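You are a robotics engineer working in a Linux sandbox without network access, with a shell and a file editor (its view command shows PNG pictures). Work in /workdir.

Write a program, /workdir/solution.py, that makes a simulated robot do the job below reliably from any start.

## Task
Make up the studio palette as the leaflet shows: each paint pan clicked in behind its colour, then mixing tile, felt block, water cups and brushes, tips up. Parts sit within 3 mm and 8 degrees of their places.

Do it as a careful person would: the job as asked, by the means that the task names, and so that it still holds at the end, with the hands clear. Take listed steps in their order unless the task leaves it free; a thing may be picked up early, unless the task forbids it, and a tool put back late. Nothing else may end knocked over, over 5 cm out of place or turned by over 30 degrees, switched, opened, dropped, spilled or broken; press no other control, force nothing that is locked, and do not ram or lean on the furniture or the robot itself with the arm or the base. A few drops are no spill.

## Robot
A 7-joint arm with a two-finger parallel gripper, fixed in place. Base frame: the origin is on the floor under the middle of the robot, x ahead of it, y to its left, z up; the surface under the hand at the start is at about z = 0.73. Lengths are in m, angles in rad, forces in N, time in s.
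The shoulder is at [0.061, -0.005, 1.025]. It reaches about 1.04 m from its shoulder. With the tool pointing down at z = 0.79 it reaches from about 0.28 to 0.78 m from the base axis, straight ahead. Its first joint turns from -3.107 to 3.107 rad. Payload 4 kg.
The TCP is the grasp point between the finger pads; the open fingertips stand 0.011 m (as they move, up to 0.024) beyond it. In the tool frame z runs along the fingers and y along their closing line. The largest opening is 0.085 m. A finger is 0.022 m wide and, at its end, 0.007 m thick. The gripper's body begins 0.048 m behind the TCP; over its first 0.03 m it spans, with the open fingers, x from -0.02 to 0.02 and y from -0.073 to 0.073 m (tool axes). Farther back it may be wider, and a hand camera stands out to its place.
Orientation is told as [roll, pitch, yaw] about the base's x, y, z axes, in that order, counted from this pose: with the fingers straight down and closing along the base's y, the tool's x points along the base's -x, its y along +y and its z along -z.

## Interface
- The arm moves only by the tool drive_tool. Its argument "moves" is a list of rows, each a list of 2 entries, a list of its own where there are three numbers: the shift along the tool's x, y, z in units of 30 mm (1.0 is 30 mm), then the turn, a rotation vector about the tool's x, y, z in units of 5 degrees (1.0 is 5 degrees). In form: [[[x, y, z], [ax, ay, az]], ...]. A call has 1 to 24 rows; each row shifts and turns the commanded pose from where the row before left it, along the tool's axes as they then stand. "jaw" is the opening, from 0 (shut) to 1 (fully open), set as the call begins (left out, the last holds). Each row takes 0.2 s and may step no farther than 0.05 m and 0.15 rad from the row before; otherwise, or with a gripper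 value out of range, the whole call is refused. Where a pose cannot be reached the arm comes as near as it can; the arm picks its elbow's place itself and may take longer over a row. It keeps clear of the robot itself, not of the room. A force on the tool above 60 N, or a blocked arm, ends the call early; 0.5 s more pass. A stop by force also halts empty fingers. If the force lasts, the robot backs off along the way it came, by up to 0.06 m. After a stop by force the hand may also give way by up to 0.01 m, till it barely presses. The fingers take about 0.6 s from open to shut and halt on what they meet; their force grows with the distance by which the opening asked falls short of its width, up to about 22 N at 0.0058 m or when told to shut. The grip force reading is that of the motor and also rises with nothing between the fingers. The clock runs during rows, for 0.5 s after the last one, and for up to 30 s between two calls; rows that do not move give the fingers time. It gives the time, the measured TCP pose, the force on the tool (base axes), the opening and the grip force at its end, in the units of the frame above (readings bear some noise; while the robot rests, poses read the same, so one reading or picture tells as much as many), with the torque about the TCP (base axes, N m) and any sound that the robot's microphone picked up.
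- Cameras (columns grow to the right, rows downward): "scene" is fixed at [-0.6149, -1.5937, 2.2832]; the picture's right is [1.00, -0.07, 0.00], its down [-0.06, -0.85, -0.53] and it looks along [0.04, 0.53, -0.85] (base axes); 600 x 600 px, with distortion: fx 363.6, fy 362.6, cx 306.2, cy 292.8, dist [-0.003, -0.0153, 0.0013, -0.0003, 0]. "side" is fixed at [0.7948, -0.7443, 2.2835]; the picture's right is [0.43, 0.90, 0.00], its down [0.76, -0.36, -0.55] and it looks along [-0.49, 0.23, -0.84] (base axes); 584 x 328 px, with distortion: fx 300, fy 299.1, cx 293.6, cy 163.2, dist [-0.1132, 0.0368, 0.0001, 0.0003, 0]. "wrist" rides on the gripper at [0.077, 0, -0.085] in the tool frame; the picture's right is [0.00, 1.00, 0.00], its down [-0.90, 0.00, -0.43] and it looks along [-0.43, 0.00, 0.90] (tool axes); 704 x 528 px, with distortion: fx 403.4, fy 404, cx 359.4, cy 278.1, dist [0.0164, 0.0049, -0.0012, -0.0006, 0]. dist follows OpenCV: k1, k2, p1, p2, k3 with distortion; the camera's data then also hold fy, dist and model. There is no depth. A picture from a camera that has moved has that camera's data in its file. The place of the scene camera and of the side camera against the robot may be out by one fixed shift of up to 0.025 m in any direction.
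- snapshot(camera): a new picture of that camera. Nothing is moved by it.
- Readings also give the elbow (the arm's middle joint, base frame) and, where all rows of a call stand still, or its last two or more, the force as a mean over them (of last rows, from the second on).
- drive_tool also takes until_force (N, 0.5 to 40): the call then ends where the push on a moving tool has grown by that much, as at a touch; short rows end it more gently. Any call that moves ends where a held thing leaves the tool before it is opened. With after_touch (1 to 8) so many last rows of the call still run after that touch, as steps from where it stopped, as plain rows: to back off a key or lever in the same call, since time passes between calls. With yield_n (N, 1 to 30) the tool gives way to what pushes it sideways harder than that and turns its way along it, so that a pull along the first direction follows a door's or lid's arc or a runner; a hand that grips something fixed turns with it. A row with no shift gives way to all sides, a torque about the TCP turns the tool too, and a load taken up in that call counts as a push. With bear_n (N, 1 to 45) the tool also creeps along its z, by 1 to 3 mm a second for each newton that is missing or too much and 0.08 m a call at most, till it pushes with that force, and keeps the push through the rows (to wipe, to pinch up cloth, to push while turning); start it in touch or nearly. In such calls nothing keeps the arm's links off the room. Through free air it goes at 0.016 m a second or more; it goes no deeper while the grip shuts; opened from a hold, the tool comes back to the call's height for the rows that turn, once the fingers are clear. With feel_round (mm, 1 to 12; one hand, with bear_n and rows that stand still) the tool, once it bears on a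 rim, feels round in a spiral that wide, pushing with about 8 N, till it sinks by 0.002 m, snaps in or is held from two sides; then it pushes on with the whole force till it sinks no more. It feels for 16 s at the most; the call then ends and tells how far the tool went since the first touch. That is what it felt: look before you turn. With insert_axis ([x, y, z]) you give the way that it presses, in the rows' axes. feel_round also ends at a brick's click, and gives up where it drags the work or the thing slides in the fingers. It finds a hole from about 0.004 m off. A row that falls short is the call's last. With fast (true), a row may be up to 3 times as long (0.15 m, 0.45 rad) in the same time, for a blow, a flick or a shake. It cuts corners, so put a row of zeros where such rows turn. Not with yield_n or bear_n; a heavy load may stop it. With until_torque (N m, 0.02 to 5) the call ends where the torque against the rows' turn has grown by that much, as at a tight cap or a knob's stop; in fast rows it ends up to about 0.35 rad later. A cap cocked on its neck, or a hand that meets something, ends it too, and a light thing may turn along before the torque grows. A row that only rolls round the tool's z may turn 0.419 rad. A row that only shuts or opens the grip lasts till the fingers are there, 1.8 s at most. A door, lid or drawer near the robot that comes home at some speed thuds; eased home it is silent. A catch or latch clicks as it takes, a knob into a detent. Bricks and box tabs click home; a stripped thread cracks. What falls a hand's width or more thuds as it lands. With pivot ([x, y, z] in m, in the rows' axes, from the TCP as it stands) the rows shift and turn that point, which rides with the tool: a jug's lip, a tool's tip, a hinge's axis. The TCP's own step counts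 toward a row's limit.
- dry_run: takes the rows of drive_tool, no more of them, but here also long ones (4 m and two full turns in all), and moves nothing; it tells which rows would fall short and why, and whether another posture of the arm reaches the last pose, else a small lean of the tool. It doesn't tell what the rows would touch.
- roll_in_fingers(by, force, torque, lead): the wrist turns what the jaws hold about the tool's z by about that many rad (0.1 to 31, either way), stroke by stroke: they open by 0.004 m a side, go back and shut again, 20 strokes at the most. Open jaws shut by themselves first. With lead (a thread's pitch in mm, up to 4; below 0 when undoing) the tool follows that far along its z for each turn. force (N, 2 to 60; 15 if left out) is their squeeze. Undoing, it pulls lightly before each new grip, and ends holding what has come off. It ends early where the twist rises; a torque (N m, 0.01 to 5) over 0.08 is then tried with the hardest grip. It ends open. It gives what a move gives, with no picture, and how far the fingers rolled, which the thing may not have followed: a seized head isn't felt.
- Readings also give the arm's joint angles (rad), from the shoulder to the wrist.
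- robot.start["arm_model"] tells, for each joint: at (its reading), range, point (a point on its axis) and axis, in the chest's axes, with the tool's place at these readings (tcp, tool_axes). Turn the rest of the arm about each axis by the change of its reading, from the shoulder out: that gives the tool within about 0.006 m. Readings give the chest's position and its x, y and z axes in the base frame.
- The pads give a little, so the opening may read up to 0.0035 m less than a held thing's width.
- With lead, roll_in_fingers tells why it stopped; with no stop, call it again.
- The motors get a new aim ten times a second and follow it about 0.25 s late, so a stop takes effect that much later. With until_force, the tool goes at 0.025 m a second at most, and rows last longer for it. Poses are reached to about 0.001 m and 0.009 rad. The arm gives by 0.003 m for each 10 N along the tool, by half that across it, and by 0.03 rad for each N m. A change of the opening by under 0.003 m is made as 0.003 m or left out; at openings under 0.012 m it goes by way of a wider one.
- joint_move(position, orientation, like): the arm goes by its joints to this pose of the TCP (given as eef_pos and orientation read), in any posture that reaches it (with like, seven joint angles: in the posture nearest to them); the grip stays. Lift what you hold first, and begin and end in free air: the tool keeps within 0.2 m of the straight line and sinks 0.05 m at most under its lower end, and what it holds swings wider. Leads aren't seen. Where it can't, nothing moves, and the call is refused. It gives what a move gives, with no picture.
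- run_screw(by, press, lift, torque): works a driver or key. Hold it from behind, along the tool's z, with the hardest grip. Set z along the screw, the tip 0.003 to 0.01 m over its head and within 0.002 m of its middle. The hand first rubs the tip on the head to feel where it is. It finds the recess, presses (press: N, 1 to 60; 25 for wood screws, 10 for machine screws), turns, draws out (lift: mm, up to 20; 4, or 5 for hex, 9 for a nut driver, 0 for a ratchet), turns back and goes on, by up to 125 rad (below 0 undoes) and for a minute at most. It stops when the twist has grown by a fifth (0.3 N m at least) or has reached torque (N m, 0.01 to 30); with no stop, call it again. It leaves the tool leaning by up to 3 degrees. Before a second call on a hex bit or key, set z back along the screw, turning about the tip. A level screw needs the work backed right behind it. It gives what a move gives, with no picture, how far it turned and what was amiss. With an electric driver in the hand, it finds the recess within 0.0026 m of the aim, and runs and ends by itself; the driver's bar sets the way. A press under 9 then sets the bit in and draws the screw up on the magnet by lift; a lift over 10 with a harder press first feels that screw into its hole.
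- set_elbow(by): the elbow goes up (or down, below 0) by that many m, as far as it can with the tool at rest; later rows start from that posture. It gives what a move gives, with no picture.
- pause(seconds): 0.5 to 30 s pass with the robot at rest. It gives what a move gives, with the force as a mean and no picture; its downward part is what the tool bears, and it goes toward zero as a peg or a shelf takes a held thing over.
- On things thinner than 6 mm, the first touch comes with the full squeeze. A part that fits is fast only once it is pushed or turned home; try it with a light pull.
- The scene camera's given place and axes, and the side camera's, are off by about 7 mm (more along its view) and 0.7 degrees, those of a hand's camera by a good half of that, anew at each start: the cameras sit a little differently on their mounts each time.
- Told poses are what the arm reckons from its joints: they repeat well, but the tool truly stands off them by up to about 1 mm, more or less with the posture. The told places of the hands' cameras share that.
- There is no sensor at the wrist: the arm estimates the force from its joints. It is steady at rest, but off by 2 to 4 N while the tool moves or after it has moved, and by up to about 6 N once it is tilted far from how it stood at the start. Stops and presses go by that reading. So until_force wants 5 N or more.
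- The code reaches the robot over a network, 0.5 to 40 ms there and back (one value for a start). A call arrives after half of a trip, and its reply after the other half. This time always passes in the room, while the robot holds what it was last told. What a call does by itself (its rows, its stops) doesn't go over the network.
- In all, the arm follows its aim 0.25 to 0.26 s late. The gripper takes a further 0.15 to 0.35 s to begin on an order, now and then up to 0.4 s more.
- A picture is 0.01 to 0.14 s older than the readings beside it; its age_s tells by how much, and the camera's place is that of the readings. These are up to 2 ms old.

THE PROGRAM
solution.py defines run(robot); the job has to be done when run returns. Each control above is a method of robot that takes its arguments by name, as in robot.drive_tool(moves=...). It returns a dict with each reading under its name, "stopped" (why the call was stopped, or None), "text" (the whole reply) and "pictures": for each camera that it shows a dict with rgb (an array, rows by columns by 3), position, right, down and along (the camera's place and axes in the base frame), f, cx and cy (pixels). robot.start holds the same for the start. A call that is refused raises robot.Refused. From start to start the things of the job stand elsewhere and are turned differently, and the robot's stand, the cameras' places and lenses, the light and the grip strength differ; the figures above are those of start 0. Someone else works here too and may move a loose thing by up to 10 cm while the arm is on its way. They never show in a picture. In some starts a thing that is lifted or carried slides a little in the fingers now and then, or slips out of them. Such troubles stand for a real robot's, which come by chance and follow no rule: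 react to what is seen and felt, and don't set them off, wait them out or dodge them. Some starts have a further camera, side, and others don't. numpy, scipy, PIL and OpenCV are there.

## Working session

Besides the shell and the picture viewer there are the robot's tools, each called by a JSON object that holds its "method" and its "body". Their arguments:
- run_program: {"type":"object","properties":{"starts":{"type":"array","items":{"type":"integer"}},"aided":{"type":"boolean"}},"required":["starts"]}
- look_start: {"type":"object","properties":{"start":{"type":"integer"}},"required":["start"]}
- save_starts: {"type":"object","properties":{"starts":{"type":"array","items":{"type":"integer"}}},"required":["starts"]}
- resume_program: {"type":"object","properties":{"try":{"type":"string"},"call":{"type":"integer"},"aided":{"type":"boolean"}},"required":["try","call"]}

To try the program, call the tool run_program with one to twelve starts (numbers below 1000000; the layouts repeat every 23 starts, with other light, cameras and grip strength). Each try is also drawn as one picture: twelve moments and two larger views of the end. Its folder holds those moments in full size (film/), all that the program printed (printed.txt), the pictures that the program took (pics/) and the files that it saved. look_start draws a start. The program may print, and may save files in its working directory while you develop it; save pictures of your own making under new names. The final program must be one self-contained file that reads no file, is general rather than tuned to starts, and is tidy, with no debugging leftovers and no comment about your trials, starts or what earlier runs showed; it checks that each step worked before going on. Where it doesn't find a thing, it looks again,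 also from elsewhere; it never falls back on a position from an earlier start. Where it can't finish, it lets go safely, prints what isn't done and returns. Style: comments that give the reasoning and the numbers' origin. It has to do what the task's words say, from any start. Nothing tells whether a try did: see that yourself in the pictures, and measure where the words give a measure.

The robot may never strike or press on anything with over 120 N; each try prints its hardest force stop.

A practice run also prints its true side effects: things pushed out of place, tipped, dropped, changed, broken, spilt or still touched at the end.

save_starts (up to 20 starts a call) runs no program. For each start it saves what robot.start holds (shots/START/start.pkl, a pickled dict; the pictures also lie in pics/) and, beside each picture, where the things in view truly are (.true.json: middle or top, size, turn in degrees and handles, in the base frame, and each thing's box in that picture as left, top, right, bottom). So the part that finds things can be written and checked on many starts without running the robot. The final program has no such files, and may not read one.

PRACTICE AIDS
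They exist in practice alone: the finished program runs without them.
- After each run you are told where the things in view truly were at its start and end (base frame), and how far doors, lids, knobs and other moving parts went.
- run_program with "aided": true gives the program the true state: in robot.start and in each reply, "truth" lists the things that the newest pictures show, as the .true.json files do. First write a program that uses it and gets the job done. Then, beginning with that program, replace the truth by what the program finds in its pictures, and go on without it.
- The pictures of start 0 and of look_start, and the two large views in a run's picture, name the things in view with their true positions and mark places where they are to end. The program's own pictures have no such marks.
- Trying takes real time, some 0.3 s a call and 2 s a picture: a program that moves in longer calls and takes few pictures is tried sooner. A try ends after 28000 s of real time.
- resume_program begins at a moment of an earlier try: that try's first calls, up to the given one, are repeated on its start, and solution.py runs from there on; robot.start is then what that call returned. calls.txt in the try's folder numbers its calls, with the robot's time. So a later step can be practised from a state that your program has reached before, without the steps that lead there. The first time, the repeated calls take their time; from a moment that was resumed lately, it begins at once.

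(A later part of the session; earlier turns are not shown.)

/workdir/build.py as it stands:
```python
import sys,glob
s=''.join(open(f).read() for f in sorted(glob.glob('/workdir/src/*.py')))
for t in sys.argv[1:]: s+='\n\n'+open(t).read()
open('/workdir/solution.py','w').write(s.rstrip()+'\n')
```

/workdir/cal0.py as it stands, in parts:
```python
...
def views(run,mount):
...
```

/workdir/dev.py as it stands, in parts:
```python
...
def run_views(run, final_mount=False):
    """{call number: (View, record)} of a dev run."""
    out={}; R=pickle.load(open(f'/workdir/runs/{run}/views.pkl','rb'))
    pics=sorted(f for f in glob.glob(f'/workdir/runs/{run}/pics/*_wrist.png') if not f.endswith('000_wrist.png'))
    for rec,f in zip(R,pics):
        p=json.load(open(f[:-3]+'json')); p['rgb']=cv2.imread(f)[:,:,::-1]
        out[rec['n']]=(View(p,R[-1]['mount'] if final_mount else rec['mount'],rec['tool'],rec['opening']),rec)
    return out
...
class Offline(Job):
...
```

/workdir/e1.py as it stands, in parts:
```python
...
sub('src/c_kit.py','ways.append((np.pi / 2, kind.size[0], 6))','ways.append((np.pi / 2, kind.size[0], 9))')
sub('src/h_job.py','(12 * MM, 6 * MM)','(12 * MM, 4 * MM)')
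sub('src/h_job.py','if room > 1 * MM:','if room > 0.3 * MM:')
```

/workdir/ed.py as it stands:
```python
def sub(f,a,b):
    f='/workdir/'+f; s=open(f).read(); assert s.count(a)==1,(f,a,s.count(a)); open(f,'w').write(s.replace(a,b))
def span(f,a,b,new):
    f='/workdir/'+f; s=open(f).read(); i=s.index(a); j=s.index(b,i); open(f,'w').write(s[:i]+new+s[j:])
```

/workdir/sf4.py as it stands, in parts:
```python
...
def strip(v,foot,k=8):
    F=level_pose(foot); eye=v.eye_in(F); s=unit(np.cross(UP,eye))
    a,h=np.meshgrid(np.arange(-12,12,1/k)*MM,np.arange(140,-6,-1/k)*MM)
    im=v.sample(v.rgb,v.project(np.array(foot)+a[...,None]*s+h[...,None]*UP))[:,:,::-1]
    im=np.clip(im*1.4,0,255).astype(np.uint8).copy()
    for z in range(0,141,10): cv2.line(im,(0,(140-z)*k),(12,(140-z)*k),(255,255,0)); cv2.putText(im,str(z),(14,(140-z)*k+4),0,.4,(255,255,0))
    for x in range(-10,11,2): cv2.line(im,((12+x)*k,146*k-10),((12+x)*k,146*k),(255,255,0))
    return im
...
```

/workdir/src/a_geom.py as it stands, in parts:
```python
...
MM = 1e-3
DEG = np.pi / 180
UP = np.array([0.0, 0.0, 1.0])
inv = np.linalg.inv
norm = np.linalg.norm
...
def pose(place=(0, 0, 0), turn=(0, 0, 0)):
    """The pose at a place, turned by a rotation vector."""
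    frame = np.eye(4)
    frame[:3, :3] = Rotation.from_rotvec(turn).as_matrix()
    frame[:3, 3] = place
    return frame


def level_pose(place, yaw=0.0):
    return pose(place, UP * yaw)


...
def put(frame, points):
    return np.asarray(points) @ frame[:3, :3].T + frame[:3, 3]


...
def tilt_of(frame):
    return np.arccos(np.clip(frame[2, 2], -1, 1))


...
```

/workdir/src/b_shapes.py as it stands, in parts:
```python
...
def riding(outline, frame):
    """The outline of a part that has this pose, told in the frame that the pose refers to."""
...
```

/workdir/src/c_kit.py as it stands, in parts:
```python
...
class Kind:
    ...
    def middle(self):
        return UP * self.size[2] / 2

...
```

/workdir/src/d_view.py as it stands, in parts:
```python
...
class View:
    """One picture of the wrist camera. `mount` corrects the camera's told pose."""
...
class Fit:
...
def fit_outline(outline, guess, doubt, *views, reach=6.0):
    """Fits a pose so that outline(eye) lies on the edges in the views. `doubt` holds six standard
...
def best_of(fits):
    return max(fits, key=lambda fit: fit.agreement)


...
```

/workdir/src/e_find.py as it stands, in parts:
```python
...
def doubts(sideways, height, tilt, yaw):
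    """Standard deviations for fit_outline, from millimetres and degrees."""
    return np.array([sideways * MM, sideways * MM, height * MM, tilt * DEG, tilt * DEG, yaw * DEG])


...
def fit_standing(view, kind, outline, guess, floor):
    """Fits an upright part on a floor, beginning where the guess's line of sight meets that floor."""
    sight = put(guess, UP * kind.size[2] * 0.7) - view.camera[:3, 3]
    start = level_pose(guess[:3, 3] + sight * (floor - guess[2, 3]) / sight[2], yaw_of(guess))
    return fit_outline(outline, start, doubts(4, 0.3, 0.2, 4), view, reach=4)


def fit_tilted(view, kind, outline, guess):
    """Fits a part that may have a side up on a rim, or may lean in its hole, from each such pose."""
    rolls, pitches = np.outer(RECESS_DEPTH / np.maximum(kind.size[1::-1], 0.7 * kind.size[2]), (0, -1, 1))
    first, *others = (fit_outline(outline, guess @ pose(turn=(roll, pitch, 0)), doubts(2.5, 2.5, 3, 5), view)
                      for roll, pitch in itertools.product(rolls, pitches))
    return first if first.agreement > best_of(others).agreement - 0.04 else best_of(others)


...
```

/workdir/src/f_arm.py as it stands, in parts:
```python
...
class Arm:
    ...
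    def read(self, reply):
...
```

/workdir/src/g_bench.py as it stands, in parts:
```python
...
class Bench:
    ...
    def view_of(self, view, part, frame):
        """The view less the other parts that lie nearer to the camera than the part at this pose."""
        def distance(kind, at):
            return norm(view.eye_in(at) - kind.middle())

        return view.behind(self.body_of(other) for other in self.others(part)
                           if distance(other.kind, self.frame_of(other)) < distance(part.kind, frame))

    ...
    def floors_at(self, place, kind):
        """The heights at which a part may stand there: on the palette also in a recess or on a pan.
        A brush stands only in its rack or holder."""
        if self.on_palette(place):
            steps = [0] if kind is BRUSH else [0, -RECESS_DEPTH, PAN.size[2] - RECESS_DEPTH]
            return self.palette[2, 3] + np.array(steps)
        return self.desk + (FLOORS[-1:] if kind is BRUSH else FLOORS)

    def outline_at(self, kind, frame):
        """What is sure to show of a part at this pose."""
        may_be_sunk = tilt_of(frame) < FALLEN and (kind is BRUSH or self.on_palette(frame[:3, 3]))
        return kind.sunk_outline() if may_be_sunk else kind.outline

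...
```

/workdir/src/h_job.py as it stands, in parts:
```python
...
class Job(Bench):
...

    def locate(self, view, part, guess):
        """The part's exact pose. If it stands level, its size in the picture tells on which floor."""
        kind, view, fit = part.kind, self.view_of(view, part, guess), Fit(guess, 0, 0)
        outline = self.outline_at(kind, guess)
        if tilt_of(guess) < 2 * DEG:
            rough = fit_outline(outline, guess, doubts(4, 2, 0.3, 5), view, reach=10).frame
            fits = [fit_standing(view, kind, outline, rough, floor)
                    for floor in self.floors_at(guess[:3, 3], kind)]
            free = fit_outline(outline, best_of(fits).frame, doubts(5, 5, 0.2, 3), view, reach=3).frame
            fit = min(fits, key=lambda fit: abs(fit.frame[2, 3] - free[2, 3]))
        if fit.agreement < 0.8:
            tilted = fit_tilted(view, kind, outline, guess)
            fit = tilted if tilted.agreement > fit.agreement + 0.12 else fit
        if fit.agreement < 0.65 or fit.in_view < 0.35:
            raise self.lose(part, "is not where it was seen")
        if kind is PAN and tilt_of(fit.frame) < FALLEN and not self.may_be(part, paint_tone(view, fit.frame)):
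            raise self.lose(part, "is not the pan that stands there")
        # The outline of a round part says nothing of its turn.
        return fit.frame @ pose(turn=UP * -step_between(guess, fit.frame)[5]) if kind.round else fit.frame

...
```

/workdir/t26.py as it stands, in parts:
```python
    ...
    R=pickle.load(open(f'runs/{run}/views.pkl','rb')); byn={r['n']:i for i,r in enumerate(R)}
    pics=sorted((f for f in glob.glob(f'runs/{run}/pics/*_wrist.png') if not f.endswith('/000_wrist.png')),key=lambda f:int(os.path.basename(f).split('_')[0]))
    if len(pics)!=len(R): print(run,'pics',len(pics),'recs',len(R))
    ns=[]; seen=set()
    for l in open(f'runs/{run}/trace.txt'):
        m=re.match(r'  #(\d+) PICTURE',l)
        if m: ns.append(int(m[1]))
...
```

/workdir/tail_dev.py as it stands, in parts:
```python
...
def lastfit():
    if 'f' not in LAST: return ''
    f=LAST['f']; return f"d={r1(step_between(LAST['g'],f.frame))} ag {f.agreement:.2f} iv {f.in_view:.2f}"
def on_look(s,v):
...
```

```bash
cd /workdir && grep -h -E "^locate" runs/018_start*/trace.txt | awk '{print}' | python -c "
import sys,re
for l in sys.stdin:
    m=re.match(r'locate \(\[(.*?)\], (.*?), (.*?)\)',l)
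    if m and float(m[3])>30: print(l.strip()[:230])
" | head -60
```

```text
locate ([510.4, 328.6, 744.5], -4.6, 81.2) moved [-0.6, 0.1, 2.3, -157.0, 1.1, -90.1] [0.9, 0.9, 0.91, 0.63, 0.97, 0.65, 0.74, 0.73, 0.78] TRUE blue paint pan [0.51, 0.323, 0.744] -148.0 90 [0.734, 0.754]
locate ([518.5, 93.1, 755.3], -0.8, 103.2) moved [0.5, 1.3, -1.9, -532.8, 109.5, 217.4] [0.63, 0.59, 0.52, 0.77, 0.76, 0.78, 0.59, 0.64, 0.43] TRUE pink paint pan [0.575, 0.083, 0.752] -93.0 0 [0.744, 0.76]
locate ([505.3, 243.8, 746.3], 15.6, 178.9) moved [-0.0, -0.5, 1.7, -3.4, 1.3, 7.7] [0.94, 0.93, 0.82, 0.56, 0.53, 0.52, 0.88, 0.85, 0.85] TRUE green paint pan [0.505, 0.243, 0.738] -74.0 180 [0.73, 0.746]
locate ([505.9, 243.1, 745.4], 14.9, 173.8) moved [0.4, 0.7, 1.7, -55.8, -102.5, 12.7] [0.97, 0.99, 1.0, 0.96, 0.94, 0.95, 0.73, 0.67, 0.67] TRUE green paint pan [0.505, 0.243, 0.738] -74.0 180 [0.73, 0.746]
locate ([391.9, 81.6, 737.9], 10.3, 84.7) moved [-0.5, -2.5, 1.6, -76.1, -11.5, -96.8] [0.97, 0.89, 0.98, 0.6, 0.51, 0.52, 1.0, 0.65, 0.76] TRUE green paint pan [0.393, 0.075, 0.74] 108.0 90 [0.73, 0.75]
locate ([617.8, -132.1, 780.7], 92.8, 89.6) moved [-1.5, 0.4, 0.5, 3.9, -28.8, -0.0] [0.88, 0.88, 0.86, 0.27, 0.29, 0.24, 0.27, 0.59, 0.29] TRUE water cup [0.584, -0.127, 0.755] -29.0 28 [0.726, 0.784]
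locate ([422.1, 68.9, 733.8], -169.7, 88.7) moved [2.7, 0.2, 0.2, -0.6, -24.5, 0.0] [0.91, 0.91, 0.9, 0.19, 0.26, 0.18, 0.27, 0.35, 0.24] TRUE mop brush [0.355, 0.057, 0.736] -80.0 90 [0.728, 0.743]
locate ([383.1, 134.2, 737.8], 100.4, 92.8) moved [-2.5, -0.6, 2.1, -0.7, 74.4, -0.0] [0.97, 0.97, 0.98, 0.37, 0.33, 0.34, 0.34, 0.36, 0.34] TRUE mop brush [0.395, 0.068, 0.736] 10.0 90 [0.728, 0.743]
locate ([620.1, 148.1, 753.9], -67.5, 87.1) moved [-0.1, -1.7, -0.1, -48.2, 16.6, -11.2] [0.76, 0.75, 0.75, 0.5, 0.39, 0.39, 0.6, 0.59, 0.61] TRUE purple paint pan [0.614, 0.145, 0.754] -36.0 90 [0.744, 0.764]
locate ([394.0, -67.0, 746.4], -9.0, 178.6) moved [0.0, 0.2, 0.3, 27.8, -21.9, -2.6] [0.99, 0.88, 0.83, 0.92, 0.88, 0.82, 0.98, 0.98, 0.97] TRUE purple paint pan [0.394, -0.067, 0.738] 81.0 180 [0.73, 0.746]
locate ([393.3, -72.6, 739.8], -9.3, 79.4) moved [0.6, -1.2, 2.2, -152.9, 4.5, 89.3] [0.92, 0.96, 0.92, 0.59, 0.99, 1.0, 0.94, 0.53, 0.6] TRUE purple paint pan [0.392, -0.077, 0.74] -102.0 90 [0.73, 0.75]
locate ([394.6, -64.6, 746.4], -11.3, 177.6) moved [-0.0, 0.4, 0.1, 53.9, -6.1, -3.0] [0.99, 0.84, 0.84, 0.89, 0.85, 0.84, 0.99, 0.99, 0.99] TRUE purple paint pan [0.395, -0.065, 0.738] 79.0 180 [0.73, 0.746]
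locate ([393.3, -74.9, 738.8], -9.8, 71.7) moved [0.1, -1.9, 3.2, -281.6, -3.1, -1.7] [0.9, 0.94, 0.91, 1.0, 0.73, 0.98, 0.96, 0.9, 0.61] TRUE purple paint pan [0.393, -0.078, 0.74] -100.0 90 [0.73, 0.75]
locate ([651.2, -126.7, 740.4], 127.4, 65.1) moved [0.2, 0.3, -1.2, 1.4, 13.9, 0.0] [0.94, 0.95, 0.94, 0.3, 0.29, 0.3, 0.34, 0.32, 0.34] TRUE mop brush [0.614, -0.078, 0.77] -12.0 64 [0.734, 0.807]
locate ([420.7, 74.0, 735.6], -170.0, 88.1) moved [1.7, -0.1, -1.6, 0.1, -39.6, -0.0] [0.92, 0.92, 0.9, 0.76, 0.52, 0.27, 0.31, 0.92, 0.3] TRUE mop brush [0.353, 0.062, 0.736] 100.0 90 [0.728, 0.743]
locate ([382.8, 133.6, 737.9], 99.7, 93.6) moved [0.6, -0.1, 0.8, -0.2, 38.5, -0.0] [0.97, 0.97, 0.97, 0.34, 0.32, 0.36, 0.35, 0.32, 0.33] TRUE mop brush [0.394, 0.067, 0.736] -170.0 90 [0.729, 0.743]
locate ([618.7, -180.6, 741.8], 141.2, 87.2) moved [2.7, 0.4, -1.4, 1.8, -48.9, -0.0] [0.9, 0.91, 0.9, 0.32, 0.24, 0.48, 0.26, 0.29, 0.2] TRUE mop brush [0.565, -0.138, 0.744] -129.0 90 [0.736, 0.753]
locate ([401.7, -24.7, 738.0], 79.4, 93.5) moved [-0.7, -0.2, 1.4, -2.4, 59.6, -0.0] [0.95, 0.95, 0.95, 0.33, 0.35, 0.36, 0.53, 0.35, 0.36] TRUE purple paint pan [0.377, -0.005, 0.738] 81.0 180 [0.73, 0.746]
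locate ([376.6, -4.7, 746.4], -9.1, 178.2) moved [-0.6, 0.9, 0.8, 47.7, -4.5, 3.4] [1.0, 0.85, 0.85, 0.93, 0.89, 0.86, 0.99, 0.99, 0.98] TRUE purple paint pan [0.377, -0.005, 0.738] 81.0 180 [0.73, 0.746]
locate ([392.8, -73.8, 738.8], -9.5, 82.8) moved [-0.6, -2.1, 1.7, -96.0, -10.5, -110.0] [0.92, 1.0, 0.92, 0.55, 0.99, 0.99, 0.92, 0.92, 0.59] TRUE purple paint pan [0.393, -0.079, 0.74] -99.0 90 [0.73, 0.75]
locate ([395.3, -61.4, 746.6], -7.6, 178.4) moved [0.0, 0.4, 0.2, 21.7, -13.6, -3.8] [1.0, 0.87, 0.84, 0.93, 0.88, 0.84, 0.99, 0.99, 0.98] TRUE purple paint pan [0.396, -0.062, 0.738] 82.0 180 [0.73, 0.746]
locate ([391.2, -84.1, 741.0], -9.6, 88.4) moved [-0.1, 0.5, 1.1, 58.6, -1.8, -4.3] [0.99, 0.98, 0.97, 0.98, 0.91, 0.9, 0.82, 0.81, 0.81] TRUE purple paint pan [0.393, -0.078, 0.74] -100.0 90 [0.73, 0.75]
locate ([451.4, 81.8, 742.6], -90.6, 93.9) moved [0.2, -1.9, 0.2, 45.1, -1.9, 49.5] [0.78, 0.76, 0.79, 0.76, 0.77, 0.38, 0.79, 0.79, 0.8] TRUE red paint pan [0.467, 0.124, 0.752] -90.0 0 [0.744, 0.76]
locate ([467.5, 53.9, 760.5], -2.2, 157.4) moved [0.1, 0.2, -4.7, 0.6, -308.9, 4.6] [0.92, 0.94, 0.69, 0.67, 0.76, 0.66, 0.65, 0.73, 0.67] TRUE red paint pan [0.467, 0.124, 0.752] -90.0 0 [0.744, 0.76]
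locate ([467.5, 53.2, 759.6], 0.3, 156.4) moved [-1.1, -0.2, -3.2, -51.9, -206.9, -6.7] [0.95, 0.95, 0.73, 0.76, 0.85, 0.71, 0.67, 0.7, 0.6] TRUE red paint pan [0.467, 0.124, 0.752] -90.0 0 [0.744, 0.76]
locate ([470.9, 53.6, 752.5], -3.0, 163.6) moved [3.7, 0.3, 2.9, 180.1, -87.0, -4.8] [0.82, 0.86, 0.66, 0.71, 0.64, 0.66, 0.89, 0.89, 0.74] TRUE red paint pan [0.467, 0.124, 0.752] -90.0 0 [0.744, 0.76]
locate ([467.3, 53.3, 759.5], 0.4, 156.3) moved [-1.4, -0.4, -3.2, -49.5, -188.0, -7.5] [0.95, 0.95, 0.72, 0.79, 0.86, 0.73, 0.66, 0.71, 0.6] TRUE red paint pan [0.467, 0.124, 0.752] -90.0 0 [0.744, 0.76]
locate ([467.6, 52.8, 759.4], 0.5, 156.6) moved [-0.8, 0.0, -3.1, -55.1, -203.7, -7.7] [0.95, 0.95, 0.73, 0.8, 0.87, 0.71, 0.66, 0.65, 0.6] TRUE red paint pan [0.467, 0.124, 0.752] -90.0 0 [0.744, 0.76]
locate ([467.4, 19.2, 759.8], -2.9, 158.3) moved [-0.9, 0.0, -4.4, 20.7, -192.1, 7.4] [0.91, 0.93, 0.7, 0.74, 0.76, 0.71, 0.77, 0.83, 0.77] TRUE red paint pan [0.467, 0.124, 0.752] -90.0 0 [0.744, 0.76]
locate ([444.9, 182.8, 764.9], -40.9, 93.4) moved [1.4, -1.8, -0.3, 59.1, 10.4, 60.3] [0.9, 0.91, 0.9, 0.51, 0.41, 0.42, 0.98, 0.58, 0.98] TRUE brown paint pan [0.437, 0.178, 0.765] -41.0 90 [0.75, 0.78]
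locate ([382.6, -138.0, 741.0], 71.0, 84.7) moved [-0.3, 1.2, 0.9, 107.8, 3.9, 25.7] [0.69, 0.67, 0.69, 0.47, 0.46, 0.54, 0.52, 0.52, 0.5] TRUE brown paint pan [0.375, -0.135, 0.74] 130.0 90 [0.73, 0.75]
locate ([524.8, -124.9, 746.7], 2.6, 90.4) moved [0.1, 0.6, -0.5, -9.4, -10.5, -9.4] [0.7, 0.7, 0.7, 0.68, 0.68, 0.69, 0.64, 0.62, 0.62] TRUE felt blotting block [0.523, -0.113, 0.746] 2.0 90 [0.73, 0.762]
locate ([635.7, -21.6, 735.0], -132.2, 82.1) moved [0.7, -0.9, 0.6, -3.9, 65.3, -0.0] [0.98, 0.98, 0.97, 0.27, 0.27, 0.29, 0.98, 0.98, 0.97] TRUE mop brush [0.574, 0.003, 0.747] -68.0 78 [0.727, 0.768]
locate ([657.3, -175.7, 746.6], -53.8, 93.4) moved [1.3, 0.5, -0.8, 1.4, 33.1, -0.0] [0.97, 0.97, 0.97, 0.27, 0.25, 0.3, 0.4, 0.26, 0.26] TRUE mop brush [0.617, -0.12, 0.744] 36.0 91 [0.735, 0.752]
locate ([402.3, -146.2, 736.9], 160.5, 88.0) moved [1.5, 0.2, -1.4, 2.1, -43.5, 0.0] [0.93, 0.93, 0.93, 0.93, 0.93, 0.66, 0.26, 0.26, 0.27] TRUE mop brush [0.336, -0.122, 0.736] 70.0 90 [0.729, 0.743]
locate ([398.3, -78.4, 759.6], 69.9, 104.9) moved [-2.0, -0.3, 2.3, 0.1, 69.1, -0.0] [0.98, 0.98, 0.98, 0.89, 0.89, 0.98, 0.98, 0.89, 0.98] TRUE water cup [0.404, -0.046, 0.763] -68.0 0 [0.744, 0.782]
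locate ([542.1, 269.2, 745.3], -1.8, 85.2) moved [0.2, 1.2, 0.6, 110.2, -1.4, 18.4] [0.88, 0.86, 0.86, 0.88, 0.86, 0.86, 0.73, 0.87, 0.71] TRUE pink paint pan [0.542, 0.277, 0.744] -93.0 90 [0.734, 0.754]
locate ([574.9, 156.7, 765.7], 3.2, 178.4) moved [0.5, 0.7, 0.9, 17.0, 14.8, 1.3] [0.99, 0.95, 0.83, 0.79, 0.73, 0.79, 0.96, 0.42, 0.46] TRUE purple paint pan [0.575, 0.157, 0.758] -87.0 180 [0.75, 0.766]
locate ([375.1, -137.5, 743.0], 70.1, 78.8) moved [-2.0, -0.0, 3.0, 6.2, 183.6, -1.5] [0.88, 0.86, 1.0, 0.56, 0.86, 0.27, 0.82, 0.89, 0.4] TRUE purple paint pan [0.374, -0.141, 0.745] 160.0 90 [0.73, 0.76]
locate ([380.2, -127.0, 746.4], 70.2, 179.2) moved [0.6, 0.3, -0.4, -0.2, 5.8, -2.1] [1.0, 1.0, 1.0, 0.98, 0.9, 0.99, 0.75, 0.74, 0.74] TRUE purple paint pan [0.38, -0.128, 0.738] 160.0 180 [0.73, 0.746]
locate ([375.4, -138.0, 744.3], 100.2, 86.6) moved [-1.3, -0.5, 1.7, 13.2, 58.3, 36.4] [0.89, 0.85, 0.86, 0.54, 0.58, 0.39, 0.89, 0.85, 0.4] TRUE purple paint pan [0.373, -0.143, 0.745] 161.0 90 [0.73, 0.76]
locate ([378.5, -131.3, 746.5], 69.2, 179.5) moved [0.4, 0.3, 0.2, -1.7, -8.8, -5.4] [1.0, 1.0, 1.0, 0.98, 0.93, 0.98, 0.99, 0.73, 0.99] TRUE purple paint pan [0.378, -0.132, 0.738] 159.0 180 [0.73, 0.746]
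locate ([376.4, -137.1, 745.7], -103.1, 92.7) moved [-0.0, -0.2, 0.0, 6.5, -33.9, -8.3] [0.89, 0.89, 0.48, 0.54, 0.58, 0.26, 0.9, 0.89, 0.38] TRUE purple paint pan [0.374, -0.144, 0.745] 161.0 90 [0.73, 0.76]
locate ([377.9, -131.0, 746.4], 70.4, 179.2) moved [0.2, 0.2, -0.4, -5.7, -2.6, -7.7] [1.0, 1.0, 1.0, 0.99, 0.93, 0.42, 0.77, 0.74, 0.98] TRUE purple paint pan [0.378, -0.131, 0.738] 160.0 180 [0.73, 0.746]
locate ([533.6, 257.7, 737.6], 1.1, 81.7) moved [0.3, -3.6, 3.1, -241.3, 17.5, 83.1] [0.87, 0.92, 0.96, 0.97, 0.34, 0.6, 0.79, 0.79, 0.83] TRUE blue paint pan [0.533, 0.251, 0.74] -42.0 90 [0.73, 0.75]
locate ([697.0, -119.5, 735.1], -122.7, 92.1) moved [1.6, -0.0, -0.5, 0.1, 43.8, 0.0] [0.92, 0.92, 0.94, 0.29, 0.27, 0.3, 0.26, 0.26, 0.28] TRUE mop brush [0.734, -0.062, 0.736] -33.0 90 [0.727, 0.744]
locate ([439.1, 159.5, 735.2], -160.4, 87.6) moved [1.1, -0.5, -1.8, -3.0, -40.6, -0.0] [0.91, 0.91, 0.89, 0.91, 0.91, 0.25, 0.47, 0.79, 0.21] TRUE green paint pan [0.487, 0.16, 0.752] -88.0 0 [0.744, 0.76]
locate ([411.4, -42.4, 734.3], -110.9, 75.0) moved [0.4, 0.1, -0.1, -1.1, 31.6, -0.0] [0.92, 0.93, 0.91, 0.94, 0.94, 0.94, 0.3, 0.29, 0.32] TRUE mop brush [0.388, -0.103, 0.754] 176.0 72 [0.725, 0.782]
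locate ([663.9, -211.4, 744.2], -62.7, 95.8) moved [1.5, -0.0, -1.8, -4.4, 82.3, 0.0] [0.96, 0.94, 0.97, 0.27, 0.27, 0.29, 0.3, 0.38, 0.24] TRUE mop brush [0.632, -0.15, 0.744] 27.0 90 [0.736, 0.752]
locate ([663.4, -210.3, 746.8], -62.7, 96.4) moved [-1.2, 0.2, -0.5, -2.3, 87.7, -0.0] [0.96, 0.96, 0.97, 0.27, 0.27, 0.27, 0.26, 0.25, 0.25] TRUE mop brush [0.632, -0.15, 0.744] 27.0 90 [0.736, 0.752]
locate ([387.5, -141.8, 767.9], -23.1, 105.7) moved [-1.3, -7.1, 0.2, -64.3, 20.4, -0.0] [0.87, 0.95, 0.87, 0.15, 0.1, 0.13, 0.87, 0.87, 0.4] TRUE purple paint pan [0.374, -0.139, 0.745] 160.0 90 [0.73, 0.76]
locate ([414.5, -34.2, 734.5], -112.7, 76.1) moved [1.1, -0.3, -0.1, -1.0, 25.7, 0.0] [0.92, 0.93, 0.91, 0.27, 0.27, 0.27, 0.31, 0.29, 0.32] TRUE mop brush [0.389, -0.094, 0.752] 174.0 74 [0.725, 0.779]
locate ([547.5, 57.8, 758.3], -0.9, 157.2) moved [-1.5, -0.3, -3.5, 12.0, -114.6, 12.9] [0.88, 0.8, 0.84, 0.7, 0.66, 0.67, 0.83, 0.84, 0.74] TRUE pink paint pan [0.545, 0.092, 0.752] -88.0 0 [0.744, 0.76]
locate ([548.2, 56.8, 756.5], 2.0, 155.8) moved [-0.0, -0.4, -1.3, -60.6, -146.4, 9.0] [0.92, 0.91, 0.76, 0.89, 0.89, 0.71, 0.64, 0.72, 0.62] TRUE blue paint pan [0.548, 0.022, 0.752] -88.0 0 [0.744, 0.76]
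locate ([574.5, 276.7, 744.8], -15.6, 85.9) moved [-0.5, 0.2, 1.7, 154.9, 20.6, 9.7] [0.85, 0.85, 0.85, 0.71, 0.68, 0.72, 0.7, 0.66, 0.62] TRUE yellow paint pan [0.576, 0.283, 0.744] -147.0 90 [0.734, 0.754]
locate ([375.5, -139.6, 746.8], -19.9, 179.2) moved [0.3, -0.4, 0.5, 13.3, -14.9, -3.4] [1.0, 0.88, 1.0, 0.96, 0.88, 0.85, 0.99, 0.98, 0.98] TRUE yellow paint pan [0.376, -0.139, 0.738] 70.0 180 [0.73, 0.746]
locate ([374.6, -140.2, 740.3], -19.8, 90.1) moved [-0.4, -1.7, 1.3, -75.7, 4.9, -2.1] [0.87, 1.0, 1.0, 0.63, 0.47, 0.63, 0.66, 0.44, 0.74] TRUE yellow paint pan [0.373, -0.145, 0.74] -109.0 90 [0.73, 0.75]
locate ([378.6, -129.8, 747.1], -20.2, 179.1) moved [0.9, -0.0, -0.3, 2.3, -18.6, 3.5] [1.0, 1.0, 1.0, 0.94, 0.48, 0.99, 0.81, 0.77, 0.99] TRUE yellow paint pan [0.378, -0.129, 0.738] 70.0 180 [0.73, 0.746]
locate ([370.8, -150.6, 745.6], 86.2, 89.2) moved [1.0, 0.5, 0.7, 43.0, -44.4, 5.4] [0.98, 0.98, 0.98, 0.41, 0.36, 0.37, 0.97, 0.57, 0.86] TRUE yellow paint pan [0.374, -0.143, 0.745] 160.0 90 [0.73, 0.76]
locate ([604.3, 159.9, 765.0], 21.1, 163.9) moved [1.0, -0.2, 0.2, -5.6, 11.1, -6.4] [1.0, 0.86, 1.0, 0.95, 0.85, 0.96, 0.8, 0.78, 0.99] TRUE pink paint pan [0.606, 0.161, 0.756] -70.0 164 [0.744, 0.769]Traceback (most recent call last):
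  File "<string>", line 5, in <module>
    if m and float(m[3])>30: print(l.strip()[:230])
                             ~~~~~^^^^^^^^^^^^^^^^^
BrokenPipeError: [Errno 32] Broken pipe
```

```bash
cd /workdir && cp -r src old/src_019 && python - <<'E'
from ed import *
span('src/h_job.py','    def locate(self, view, part, guess):','        if fit.agreement < 0.8:\n            tilted = fit_tilted(view, kind, outline, guess)','''    def locate(self, view, part, guess):
        """The part's exact pose. If it stands level, its size in the picture tells on which floor."""
        kind, view = part.kind, self.view_of(view, part, guess)
        outline = self.outline_at(kind, guess)
        if tilt_of(guess) < 2 * DEG:
            rough = fit_outline(outline, guess, doubts(4, 2, 0.3, 5), view, reach=10).frame
            fits = [fit_standing(view, kind, outline, rough, floor)
                    for floor in self.floors_at(guess[:3, 3], kind)]
            free = fit_outline(outline, best_of(fits).frame, doubts(5, 5, 0.2, 3), view, reach=3).frame
            fit = min(fits, key=lambda fit: abs(fit.frame[2, 3] - free[2, 3]))
        else:
            fit = fit_lying(view, kind, outline, guess)
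''')
sub('src/e_find.py','def fit_tilted(','''def fit_lying(view, kind, outline, guess):
    """Fits a part anew at the height and tilt that it has, of which one picture says little."""
    level = level_pose(put(guess, kind.middle()))
    attitude = inv(level) @ guess
    fit = fit_outline(riding(outline, attitude), level, doubts(3, 0.3, 0.3, 4), view)
    return Fit(fit.frame @ attitude, fit.agreement, fit.in_view)


def fit_tilted(''')
E
cat > t32.py <<'E'
# replay locate for tilted guesses in harness runs
import sys,re
from dev import *
for run in sorted(glob.glob('runs/018_start*')):
    run=run[5:]; lines=open(f'runs/{run}/trace.txt').read().split('\n')
    R=pickle.load(open(f'runs/{run}/views.pkl','rb')); byn={r['n']:i for i,r in enumerate(R)}
    import os
    pics=sorted((f for f in glob.glob(f'runs/{run}/pics/*_wrist.png') if not f.endswith('/000_wrist.png')),key=lambda f:int(os.path.basename(f).split('_')[0]))
    n=None; name=None
    for l in lines:
        m=re.match(r'  #(\d+) PICTURE',l)
        if m: n=int(m[1])
        if l.startswith('====='): name=l[6:].split(' real')[0]
        m=re.match(r'locate \(\[(.*?)\], (.*?), (.*?)\)',l)
        if m and byn[n]<len(pics):
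            rec=R[byn[n]]; J=Offline(rec)
            old=[np.array([x,y,0])*MM for y in (8.1,-47.9) for x in range(-125,51,35)]
            for p,o in zip(J.parts,old): p.seat=level_pose(o-UP*6*MM,np.pi/2)
            part=next(p for p in J.parts if p.name==name)
            if tilt_of(part.frame)<2*DEG: continue
            fn=pics[byn[n]]; p=json.load(open(fn[:-3]+'json')); p['rgb']=cv2.imread(fn)[:,:,::-1]
            v=View(p,rec['mount'],rec['tool'],rec['opening'])
            mid0=put(part.frame,part.kind.middle()); t=min(rec['truth'],key=lambda t:norm(mid0-t['centre']))
            if norm(mid0-t['centre'])>0.01: continue
            f=fit_lying(J.view_of(v,part,part.frame),part.kind,J.outline_at(part.kind,part.frame),part.frame)
            try: F=J.locate(v,part,part.frame)
            except Trouble as e: print(run,n,name,'TROUBLE',e,round(f.agreement,2)); continue
            r=lambda x:np.round(np.asarray(x)*1e3,1).tolist()
            print(run[4:],n,name,'before',r(mid0-t['centre']),round(np.degrees(tilt_of(part.frame))-t['tilt']),'after',r(put(F,part.kind.middle())-t['centre']),round(np.degrees(tilt_of(F))-t['tilt']),'old tilt err',round(float(m[3])-t['tilt']),f'ag {f.agreement:.2f}',t['tilt'])
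E
timeout 500 python t32.py | cut -c1-150
```

```text
start0 172 paint pan 6 before [0.6, -0.1, 0.3] 0 after [0.7, -0.8, 0.3] 0 old tilt err -9 ag 0.91 90
start0 283 paint pan 8 before [0.4, 0.4, 1.9] -1 after [-0.1, 2.0, 1.4] -1 old tilt err -1 ag 0.87 180
start0 300 paint pan 8 before [0.4, 0.6, 1.1] -1 after [0.6, 0.3, 1.0] 0 old tilt err -6 ag 0.94 180
start0 320 paint pan 8 before [0.6, 0.4, 0.5] -1 after [0.9, 0.1, 0.4] -1 old tilt err -5 ag 0.98 90
start0 537 mixing tile before [-0.0, 0.2, 1.4] 0 after [0.2, 0.3, 1.5] 0 old tilt err 0 ag 0.98 13
start0 987 brush 1 before [0.4, -1.3, -0.2] 1 after [0.2, 0.4, -0.3] 1 old tilt err 0 ag 0.85 90
start0 1015 brush 1 before [0.9, 0.1, 0.3] 0 after [1.0, -0.1, 0.2] 0 old tilt err -1 ag 0.89 90
start0 1035 brush 1 before [0.5, 1.9, 0.9] -1 after [0.4, -0.5, 0.8] -1 old tilt err 3 ag 0.87 90
018_start1 138 paint pan 5 TROUBLE paint pan 5 is not where it was seen 0.64
start1 159 paint pan 5 before [0.2, 0.1, 0.7] -1 after [0.2, 0.2, 0.5] -1 old tilt err -1 ag 0.98 180
start1 179 paint pan 5 before [-0.3, -1.1, 1.1] -2 after [-0.5, -1.9, 0.9] -2 old tilt err -11 ag 0.91 90
start1 200 paint pan 5 before [-0.3, 0.7, 0.5] -1 after [-0.4, 0.6, 0.3] -1 old tilt err -2 ag 0.98 180
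start1 220 paint pan 5 before [-0.6, -1.5, 0.8] -2 after [-0.6, -1.9, 0.8] -2 old tilt err -18 ag 0.85 90
start1 571 felt block before [-0.2, 0.7, 0.7] 0 after [0.0, 0.5, 0.7] 0 old tilt err 1 ag 1.00 19
start1 766 brush 1 before [-0.0, 0.6, 0.3] 0 after [0.1, 0.1, 0.3] 1 old tilt err 1 ag 0.96 64
start1 794 brush 1 before [-0.4, -0.1, 0.8] 0 after [1.2, 0.3, 1.8] -2 old tilt err -2 ag 0.78 90
start1 814 brush 1 before [0.3, 0.9, 1.0] 1 after [0.3, -0.2, 0.7] 1 old tilt err 4 ag 0.95 90
start1 851 brush 2 before [0.2, 0.9, 0.5] 0 after [-0.1, 0.9, 0.4] 0 old tilt err -3 ag 0.88 90
start1 871 brush 2 before [-0.4, 1.2, 1.2] 0 after [-0.7, -0.4, 1.2] 0 old tilt err 4 ag 0.93 90
start1 888 brush 2 before [-0.4, 0.4, -0.8] -1 after [-0.3, 0.7, -0.7] 0 old tilt err 0 ag 0.99 3
start1 928 paint pan 5 before [0.3, 1.0, 1.2] -1 after [-0.3, 0.9, 0.7] -1 old tilt err -2 ag 0.98 180
start1 948 paint pan 5 before [-0.6, -1.0, 1.1] -2 after [-0.6, -1.7, 0.9] -2 old tilt err -7 ag 0.91 90
start1 969 paint pan 5 before [-0.5, 1.0, 0.8] -1 after [-0.5, 0.8, 0.7] -1 old tilt err -2 ag 1.00 180
start1 989 paint pan 5 before [-0.5, 0.7, 1.3] 2 after [-0.5, 1.9, 1.4] 1 old tilt err -2 ag 0.86 90
start12 476 paint pan 9 before [1.0, -0.1, 1.0] 0 after [1.8, -0.9, 0.9] 0 old tilt err 3 ag 0.93 90
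start12 501 paint pan 9 before [0.9, -0.4, 2.1] 1 after [0.1, -0.4, 1.8] -5 old tilt err -5 ag 0.52 90
start12 721 mixing tile before [0.7, 0.4, 2.2] 0 after [0.7, 1.1, 2.1] -1 old tilt err -1 ag 0.97 14
start12 761 felt block before [1.4, -0.5, 1.4] 0 after [1.2, -0.4, 1.2] 0 old tilt err 0 ag 0.69 90
start12 886 brush 1 before [1.1, 0.1, 2.2] 1 after [0.0, 1.1, 2.1] 1 old tilt err 4 ag 0.96 78
start12 924 brush 2 before [0.4, -0.3, 2.2] 0 after [-0.1, -0.2, 1.9] 0 old tilt err 2 ag 0.96 91
start12 952 brush 2 before [1.3, -1.0, 1.8] 0 after [2.7, -1.6, 3.2] -2 old tilt err -2 ag 0.75 90
start12 975 brush 2 before [0.8, -0.3, 1.2] 1 after [-0.3, -2.4, 1.3] 1 old tilt err 5 ag 0.96 100
start12 1028 paint pan 4 before [0.2, -0.5, 2.3] 2 after [0.5, 0.9, 2.4] 2 old tilt err -5 ag 0.77 90
start2 141 paint pan 5 before [-0.6, 0.4, 0.5] -1 after [-0.5, -0.2, 0.3] -1 old tilt err -2 ag 0.96 180
start2 161 paint pan 5 before [-0.6, -1.2, 0.1] -1 after [-1.5, -3.9, -0.4] -11 old tilt err -11 ag 0.72 90
start2 182 paint pan 5 before [-0.2, 0.6, -0.1] -1 after [0.2, 0.8, 0.1] -1 old tilt err -1 ag 1.00 180
start2 202 paint pan 5 before [-0.1, -0.8, 0.6] 0 after [-0.1, -2.6, -0.3] -3 old tilt err -3 ag 0.69 90
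start2 223 paint pan 5 before [0.2, 0.5, 0.7] -1 after [0.6, 0.9, 0.7] -1 old tilt err 0 ag 1.00 180
start2 243 paint pan 5 before [-0.5, -0.5, 0.6] 1 after [-0.2, -0.9, 0.6] 1 old tilt err 3 ag 0.78 90
start2 264 paint pan 5 before [-0.2, -0.1, -0.0] -1 after [-0.1, -0.3, 0.2] -1 old tilt err -1 ag 1.00 180
start2 299 paint pan 6 before [0.3, 1.5, 0.7] 6 after [0.3, 1.1, 0.5] 5 old tilt err -8 ag 0.84 90
start2 680 brush 1 before [-0.3, -0.2, 1.2] 0 after [0.7, 1.1, 1.1] 0 old tilt err 2 ag 0.93 90
start2 708 brush 1 before [-0.1, -0.1, 0.5] 0 after [-0.5, 0.1, 0.3] 0 old tilt err -2 ag 0.88 90
start2 728 brush 1 before [0.4, 0.3, 0.2] 1 after [0.4, -0.2, 0.2] 1 old tilt err 3 ag 0.94 72
start2 764 brush 2 before [0.3, 0.2, 0.4] 1 after [0.5, -0.1, 0.2] 1 old tilt err 6 ag 0.90 90
start2 777 brush 2 before [0.4, 0.2, -0.0] 1 after [0.5, -0.2, 0.1] 2 old tilt err 6 ag 0.91 90
start2 798 brush 2 before [0.5, 0.3, 1.2] 0 after [-0.3, 1.3, 1.2] 0 old tilt err 0 ag 0.98 4
start2 851 brush 1 before [-0.9, -1.8, -1.3] -3 after [2.1, 0.1, -0.9] -4 old tilt err -2 ag 0.81 108
start2 871 brush 1 before [0.7, -0.1, 1.4] 1 after [0.4, -0.5, 1.3] 1 old tilt err 2 ag 0.94 74
start22 55 paint pan 1 before [0.6, -0.3, 0.4] 5 after [0.7, 1.4, 1.4] -4 old tilt err -4 ag 0.71 90
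start22 76 paint pan 1 before [-0.8, -1.0, 1.2] -2 after [-0.3, -0.4, 1.0] -1 old tilt err -1 ag 1.00 180
start22 96 paint pan 1 before [-0.4, -1.7, 1.5] 4 after [-0.8, -2.0, 1.3] 4 old tilt err 0 ag 0.83 90
start22 117 paint pan 1 before [-0.0, -0.7, 0.7] -2 after [0.6, -0.8, 1.0] -2 old tilt err -1 ag 1.00 180
start22 137 paint pan 1 before [-0.4, -0.8, 1.4] 2 after [-0.2, 0.2, 1.3] 1 old tilt err -1 ag 0.90 90
start22 255 paint pan 4 before [-0.5, -1.4, 1.3] 1 after [0.4, -0.9, 1.2] 1 old tilt err 0 ag 1.00 164
start22 275 paint pan 4 before [-0.9, -1.9, 0.4] 1 after [-1.4, -2.6, 0.3] -2 old tilt err -2 ag 0.75 90
start22 296 paint pan 4 before [-0.5, -0.3, 0.9] -2 after [-0.1, 0.4, 0.9] -2 old tilt err -1 ag 1.00 180
start22 316 paint pan 4 before [-0.8, -2.2, 0.3] 1 after [-1.3, -2.5, 0.3] 1 old tilt err -2 ag 0.81 90
start22 340 paint pan 4 before [-0.5, -1.0, 0.3] -1 after [-0.0, -1.0, 0.7] -1 old tilt err -3 ag 1.00 180
start22 360 paint pan 4 before [-0.7, -1.8, 1.1] 3 after [-1.1, -1.5, 1.1] 3 old tilt err 5 ag 0.81 90
start22 418 paint pan 6 before [-0.1, -0.9, 0.4] 0 after [-0.4, -0.9, 0.5] 0 old tilt err 0 ag 1.00 162
start22 460 paint pan 6 before [0.0, 1.4, 1.0] 0 after [-0.1, 2.0, 1.1] 0 old tilt err -3 ag 0.69 90
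start22 481 paint pan 6 before [-0.0, -0.2, 0.8] -1 after [-0.5, 0.3, 0.9] -1 old tilt err -1 ag 0.92 180
start22 501 paint pan 6 before [-1.0, -0.4, 1.0] -1 after [-0.2, 0.2, 0.9] -1 old tilt err -1 ag 1.00 180
start22 521 paint pan 6 before [1.2, -2.0, 1.0] -1 after [0.8, -2.5, 0.8] -1 old tilt err -1 ag 0.90 90
start22 541 paint pan 6 before [1.4, -0.9, 2.0] -9 after [1.6, -1.3, 1.8] -9 old tilt err -10 ag 0.88 180
start22 566 paint pan 7 before [0.3, -1.1, 0.2] -1 after [0.2, -0.4, 0.5] -1 old tilt err -1 ag 0.95 180
start22 586 paint pan 7 before [0.8, -0.5, 0.9] 0 after [-0.1, 1.0, 1.1] 0 old tilt err -4 ag 0.81 90
start22 1101 brush 1 before [-0.2, -1.1, 1.5] 1 after [-0.1, -0.9, 1.2] 1 old tilt err 3 ag 0.84 83
start22 1140 brush 1 before [0.4, -0.9, 0.7] 0 after [2.2, -0.6, 2.8] -1 old tilt err -1 ag 0.76 90
start22 1159 brush 1 before [-0.1, -0.8, 1.2] 0 after [-0.6, -1.1, 1.1] 0 old tilt err 1 ag 0.94 67
start22 1195 brush 2 before [-0.6, -1.2, 0.6] 0 after [-0.6, -1.4, 0.9] 0 old tilt err 2 ag 0.93 91
start22 1231 brush 2 before [1.6, -0.5, 1.1] -3 after [1.6, 0.1, 1.2] -3 old tilt err -3 ag 0.84 113
start22 1545 paint pan 4 before [0.3, -1.4, 0.5] -1 after [-0.4, -1.0, 0.6] -1 old tilt err -1 ag 0.99 180
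start22 1562 paint pan 4 before [-0.1, -1.6, 1.2] 0 after [-1.1, -0.8, 1.3] 0 old tilt err 0 ag 0.95 180
start22 1579 paint pan 4 before [0.0, -1.6, 1.0] 0 after [-0.7, -1.4, 0.9] 0 old tilt err -5 ag 0.96 180
start22 1599 paint pan 4 before [-0.4, -0.3, 1.3] 1 after [-0.7, -0.5, 1.2] 1 old tilt err 0 ag 1.00 90
start22 1739 brush 2 before [0.2, -0.3, 0.0] 1 after [-0.1, -0.9, -0.1] 0 old tilt err 1 ag 0.96 61
start22 1756 brush 2 before [-0.2, -0.9, -0.9] -1 after [-0.2, -0.7, -0.9] -1 old tilt err 0 ag 0.99 4
start3 94 paint pan 3 before [0.5, 0.1, 0.8] 0 after [-0.1, 0.6, 0.9] 0 old tilt err -5 ag 0.83 90
start3 185 paint pan 5 before [-0.5, 0.3, 1.3] -5 after [-0.8, -0.4, 1.2] -5 old tilt err -4 ag 0.88 90
start3 1200 brush 1 before [-0.1, -0.2, -0.7] 1 after [0.5, -0.1, -1.0] 1 old tilt err 2 ag 0.95 84
start3 1228 brush 1 before [1.7, 1.0, 1.8] -2 after [2.0, 0.9, 2.0] -2 old tilt err -2 ag 0.93 90
start3 1248 brush 1 before [0.1, 1.5, 1.6] -1 after [0.7, -0.2, 1.8] -1 old tilt err 3 ag 0.95 90
start3 1284 brush 2 before [0.1, 0.9, 0.2] 0 after [-0.0, 0.5, 0.4] 1 old tilt err 4 ag 0.93 90
start3 1312 brush 2 before [0.0, -0.0, 0.3] 1 after [-0.2, -0.1, 0.3] 1 old tilt err -1 ag 0.86 90
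start3 1332 brush 2 before [0.4, 1.8, 1.3] -1 after [0.9, 0.1, 1.5] 0 old tilt err 3 ag 0.93 90
start3 1349 brush 2 before [-0.2, 0.8, -0.2] -1 after [-0.4, 1.0, -0.1] -1 old tilt err 0 ag 1.00 3
start4 136 paint pan 3 before [0.3, 0.3, 0.6] -4 after [-0.1, 0.1, 0.9] -5 old tilt err -6 ag 0.84 90
start4 610 felt block before [0.4, -0.4, 1.5] 0 after [0.2, 0.4, 0.9] 0 old tilt err 1 ag 0.87 90
start4 729 brush 1 before [-0.3, -0.8, 3.6] -1 after [0.4, 1.8, 3.5] -1 old tilt err 2 ag 0.83 90
start4 773 brush 2 before [-0.8, -2.5, 3.1] -1 after [0.3, 1.4, 3.0] -1 old tilt err 2 ag 0.86 90
start4 786 brush 2 before [0.3, -0.3, 2.1] 0 after [0.3, 0.2, 2.0] 0 old tilt err 2 ag 0.93 90
start4 815 brush 2 before [1.0, -0.5, 1.7] 0 after [2.3, 0.2, 2.1] 0 old tilt err -2 ag 0.82 90
start4 835 brush 2 before [0.5, 1.8, 1.6] -1 after [1.0, -0.8, 1.6] 0 old tilt err 3 ag 0.97 90
start4 854 brush 2 before [1.7, 1.9, 2.4] -2 after [0.1, 0.4, 2.3] -2 old tilt err 2 ag 0.88 90
start7 77 paint pan 2 before [-0.2, 0.4, 0.1] -2 after [-0.5, -0.7, 0.9] -9 old tilt err -10 ag 0.69 180
start7 97 paint pan 2 before [-1.1, -2.1, 0.6] -1 after [-1.4, -2.3, 0.6] -1 old tilt err -3 ag 0.86 90
start7 118 paint pan 2 before [-0.2, -0.3, 0.5] -1 after [-0.1, 0.2, 0.7] -1 old tilt err -1 ag 1.00 180
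start7 150 paint pan 2 before [0.9, -1.1, 1.8] -2 after [-0.7, -1.8, 1.6] -2 old tilt err 6 ag 0.86 90
start7 171 paint pan 2 before [0.4, 0.4, 0.6] -2 after [0.7, 0.8, 0.5] -2 old tilt err -1 ag 0.98 180
start7 191 paint pan 2 before [0.0, -0.1, 0.3] 1 after [0.0, 0.3, 0.7] 1 old tilt err -1 ag 0.96 90
start7 226 paint pan 3 before [0.4, 0.1, 1.1] 0 after [0.2, 0.4, 1.0] 0 old tilt err -1 ag 0.87 90
start7 246 paint pan 3 before [0.0, -0.9, -0.0] -5 after [-0.1, -0.8, -0.0] 0 old tilt err 0 ag 0.58 90
start7 1367 brush 2 before [0.1, -0.1, 0.6] 1 after [-0.2, -0.3, 0.5] 1 old tilt err 5 ag 0.88 83
start7 1395 brush 2 before [-0.4, -0.6, 0.5] 1 after [-0.6, -0.5, 0.4] 0 old tilt err -1 ag 0.87 90
start7 1415 brush 2 before [-0.9, 1.1, 0.7] -1 after [-0.4, -0.6, 0.8] -1 old tilt err 3 ag 0.89 90
start8 229 paint pan 8 before [-0.4, -0.2, 1.5] -2 after [-0.8, 0.6, 1.5] -2 old tilt err 0 ag 0.93 180Traceback (most recent call last):
  File "/workdir/t32.py", line 23, in <module>
    mid0=put(part.frame,part.kind.middle()); t=min(rec['truth'],key=lambda t:norm(mid0-t['centre']))
                                               ~~~^^^^^^^^^^^^^^^^^^^^^^^^^^^^^^^^^^^^^^^^^^^^^^^^^^
ValueError: min() iterable argument is empty
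```

```bash
cd /workdir && python build.py tail_dev.py
```

```text
(no output)
```

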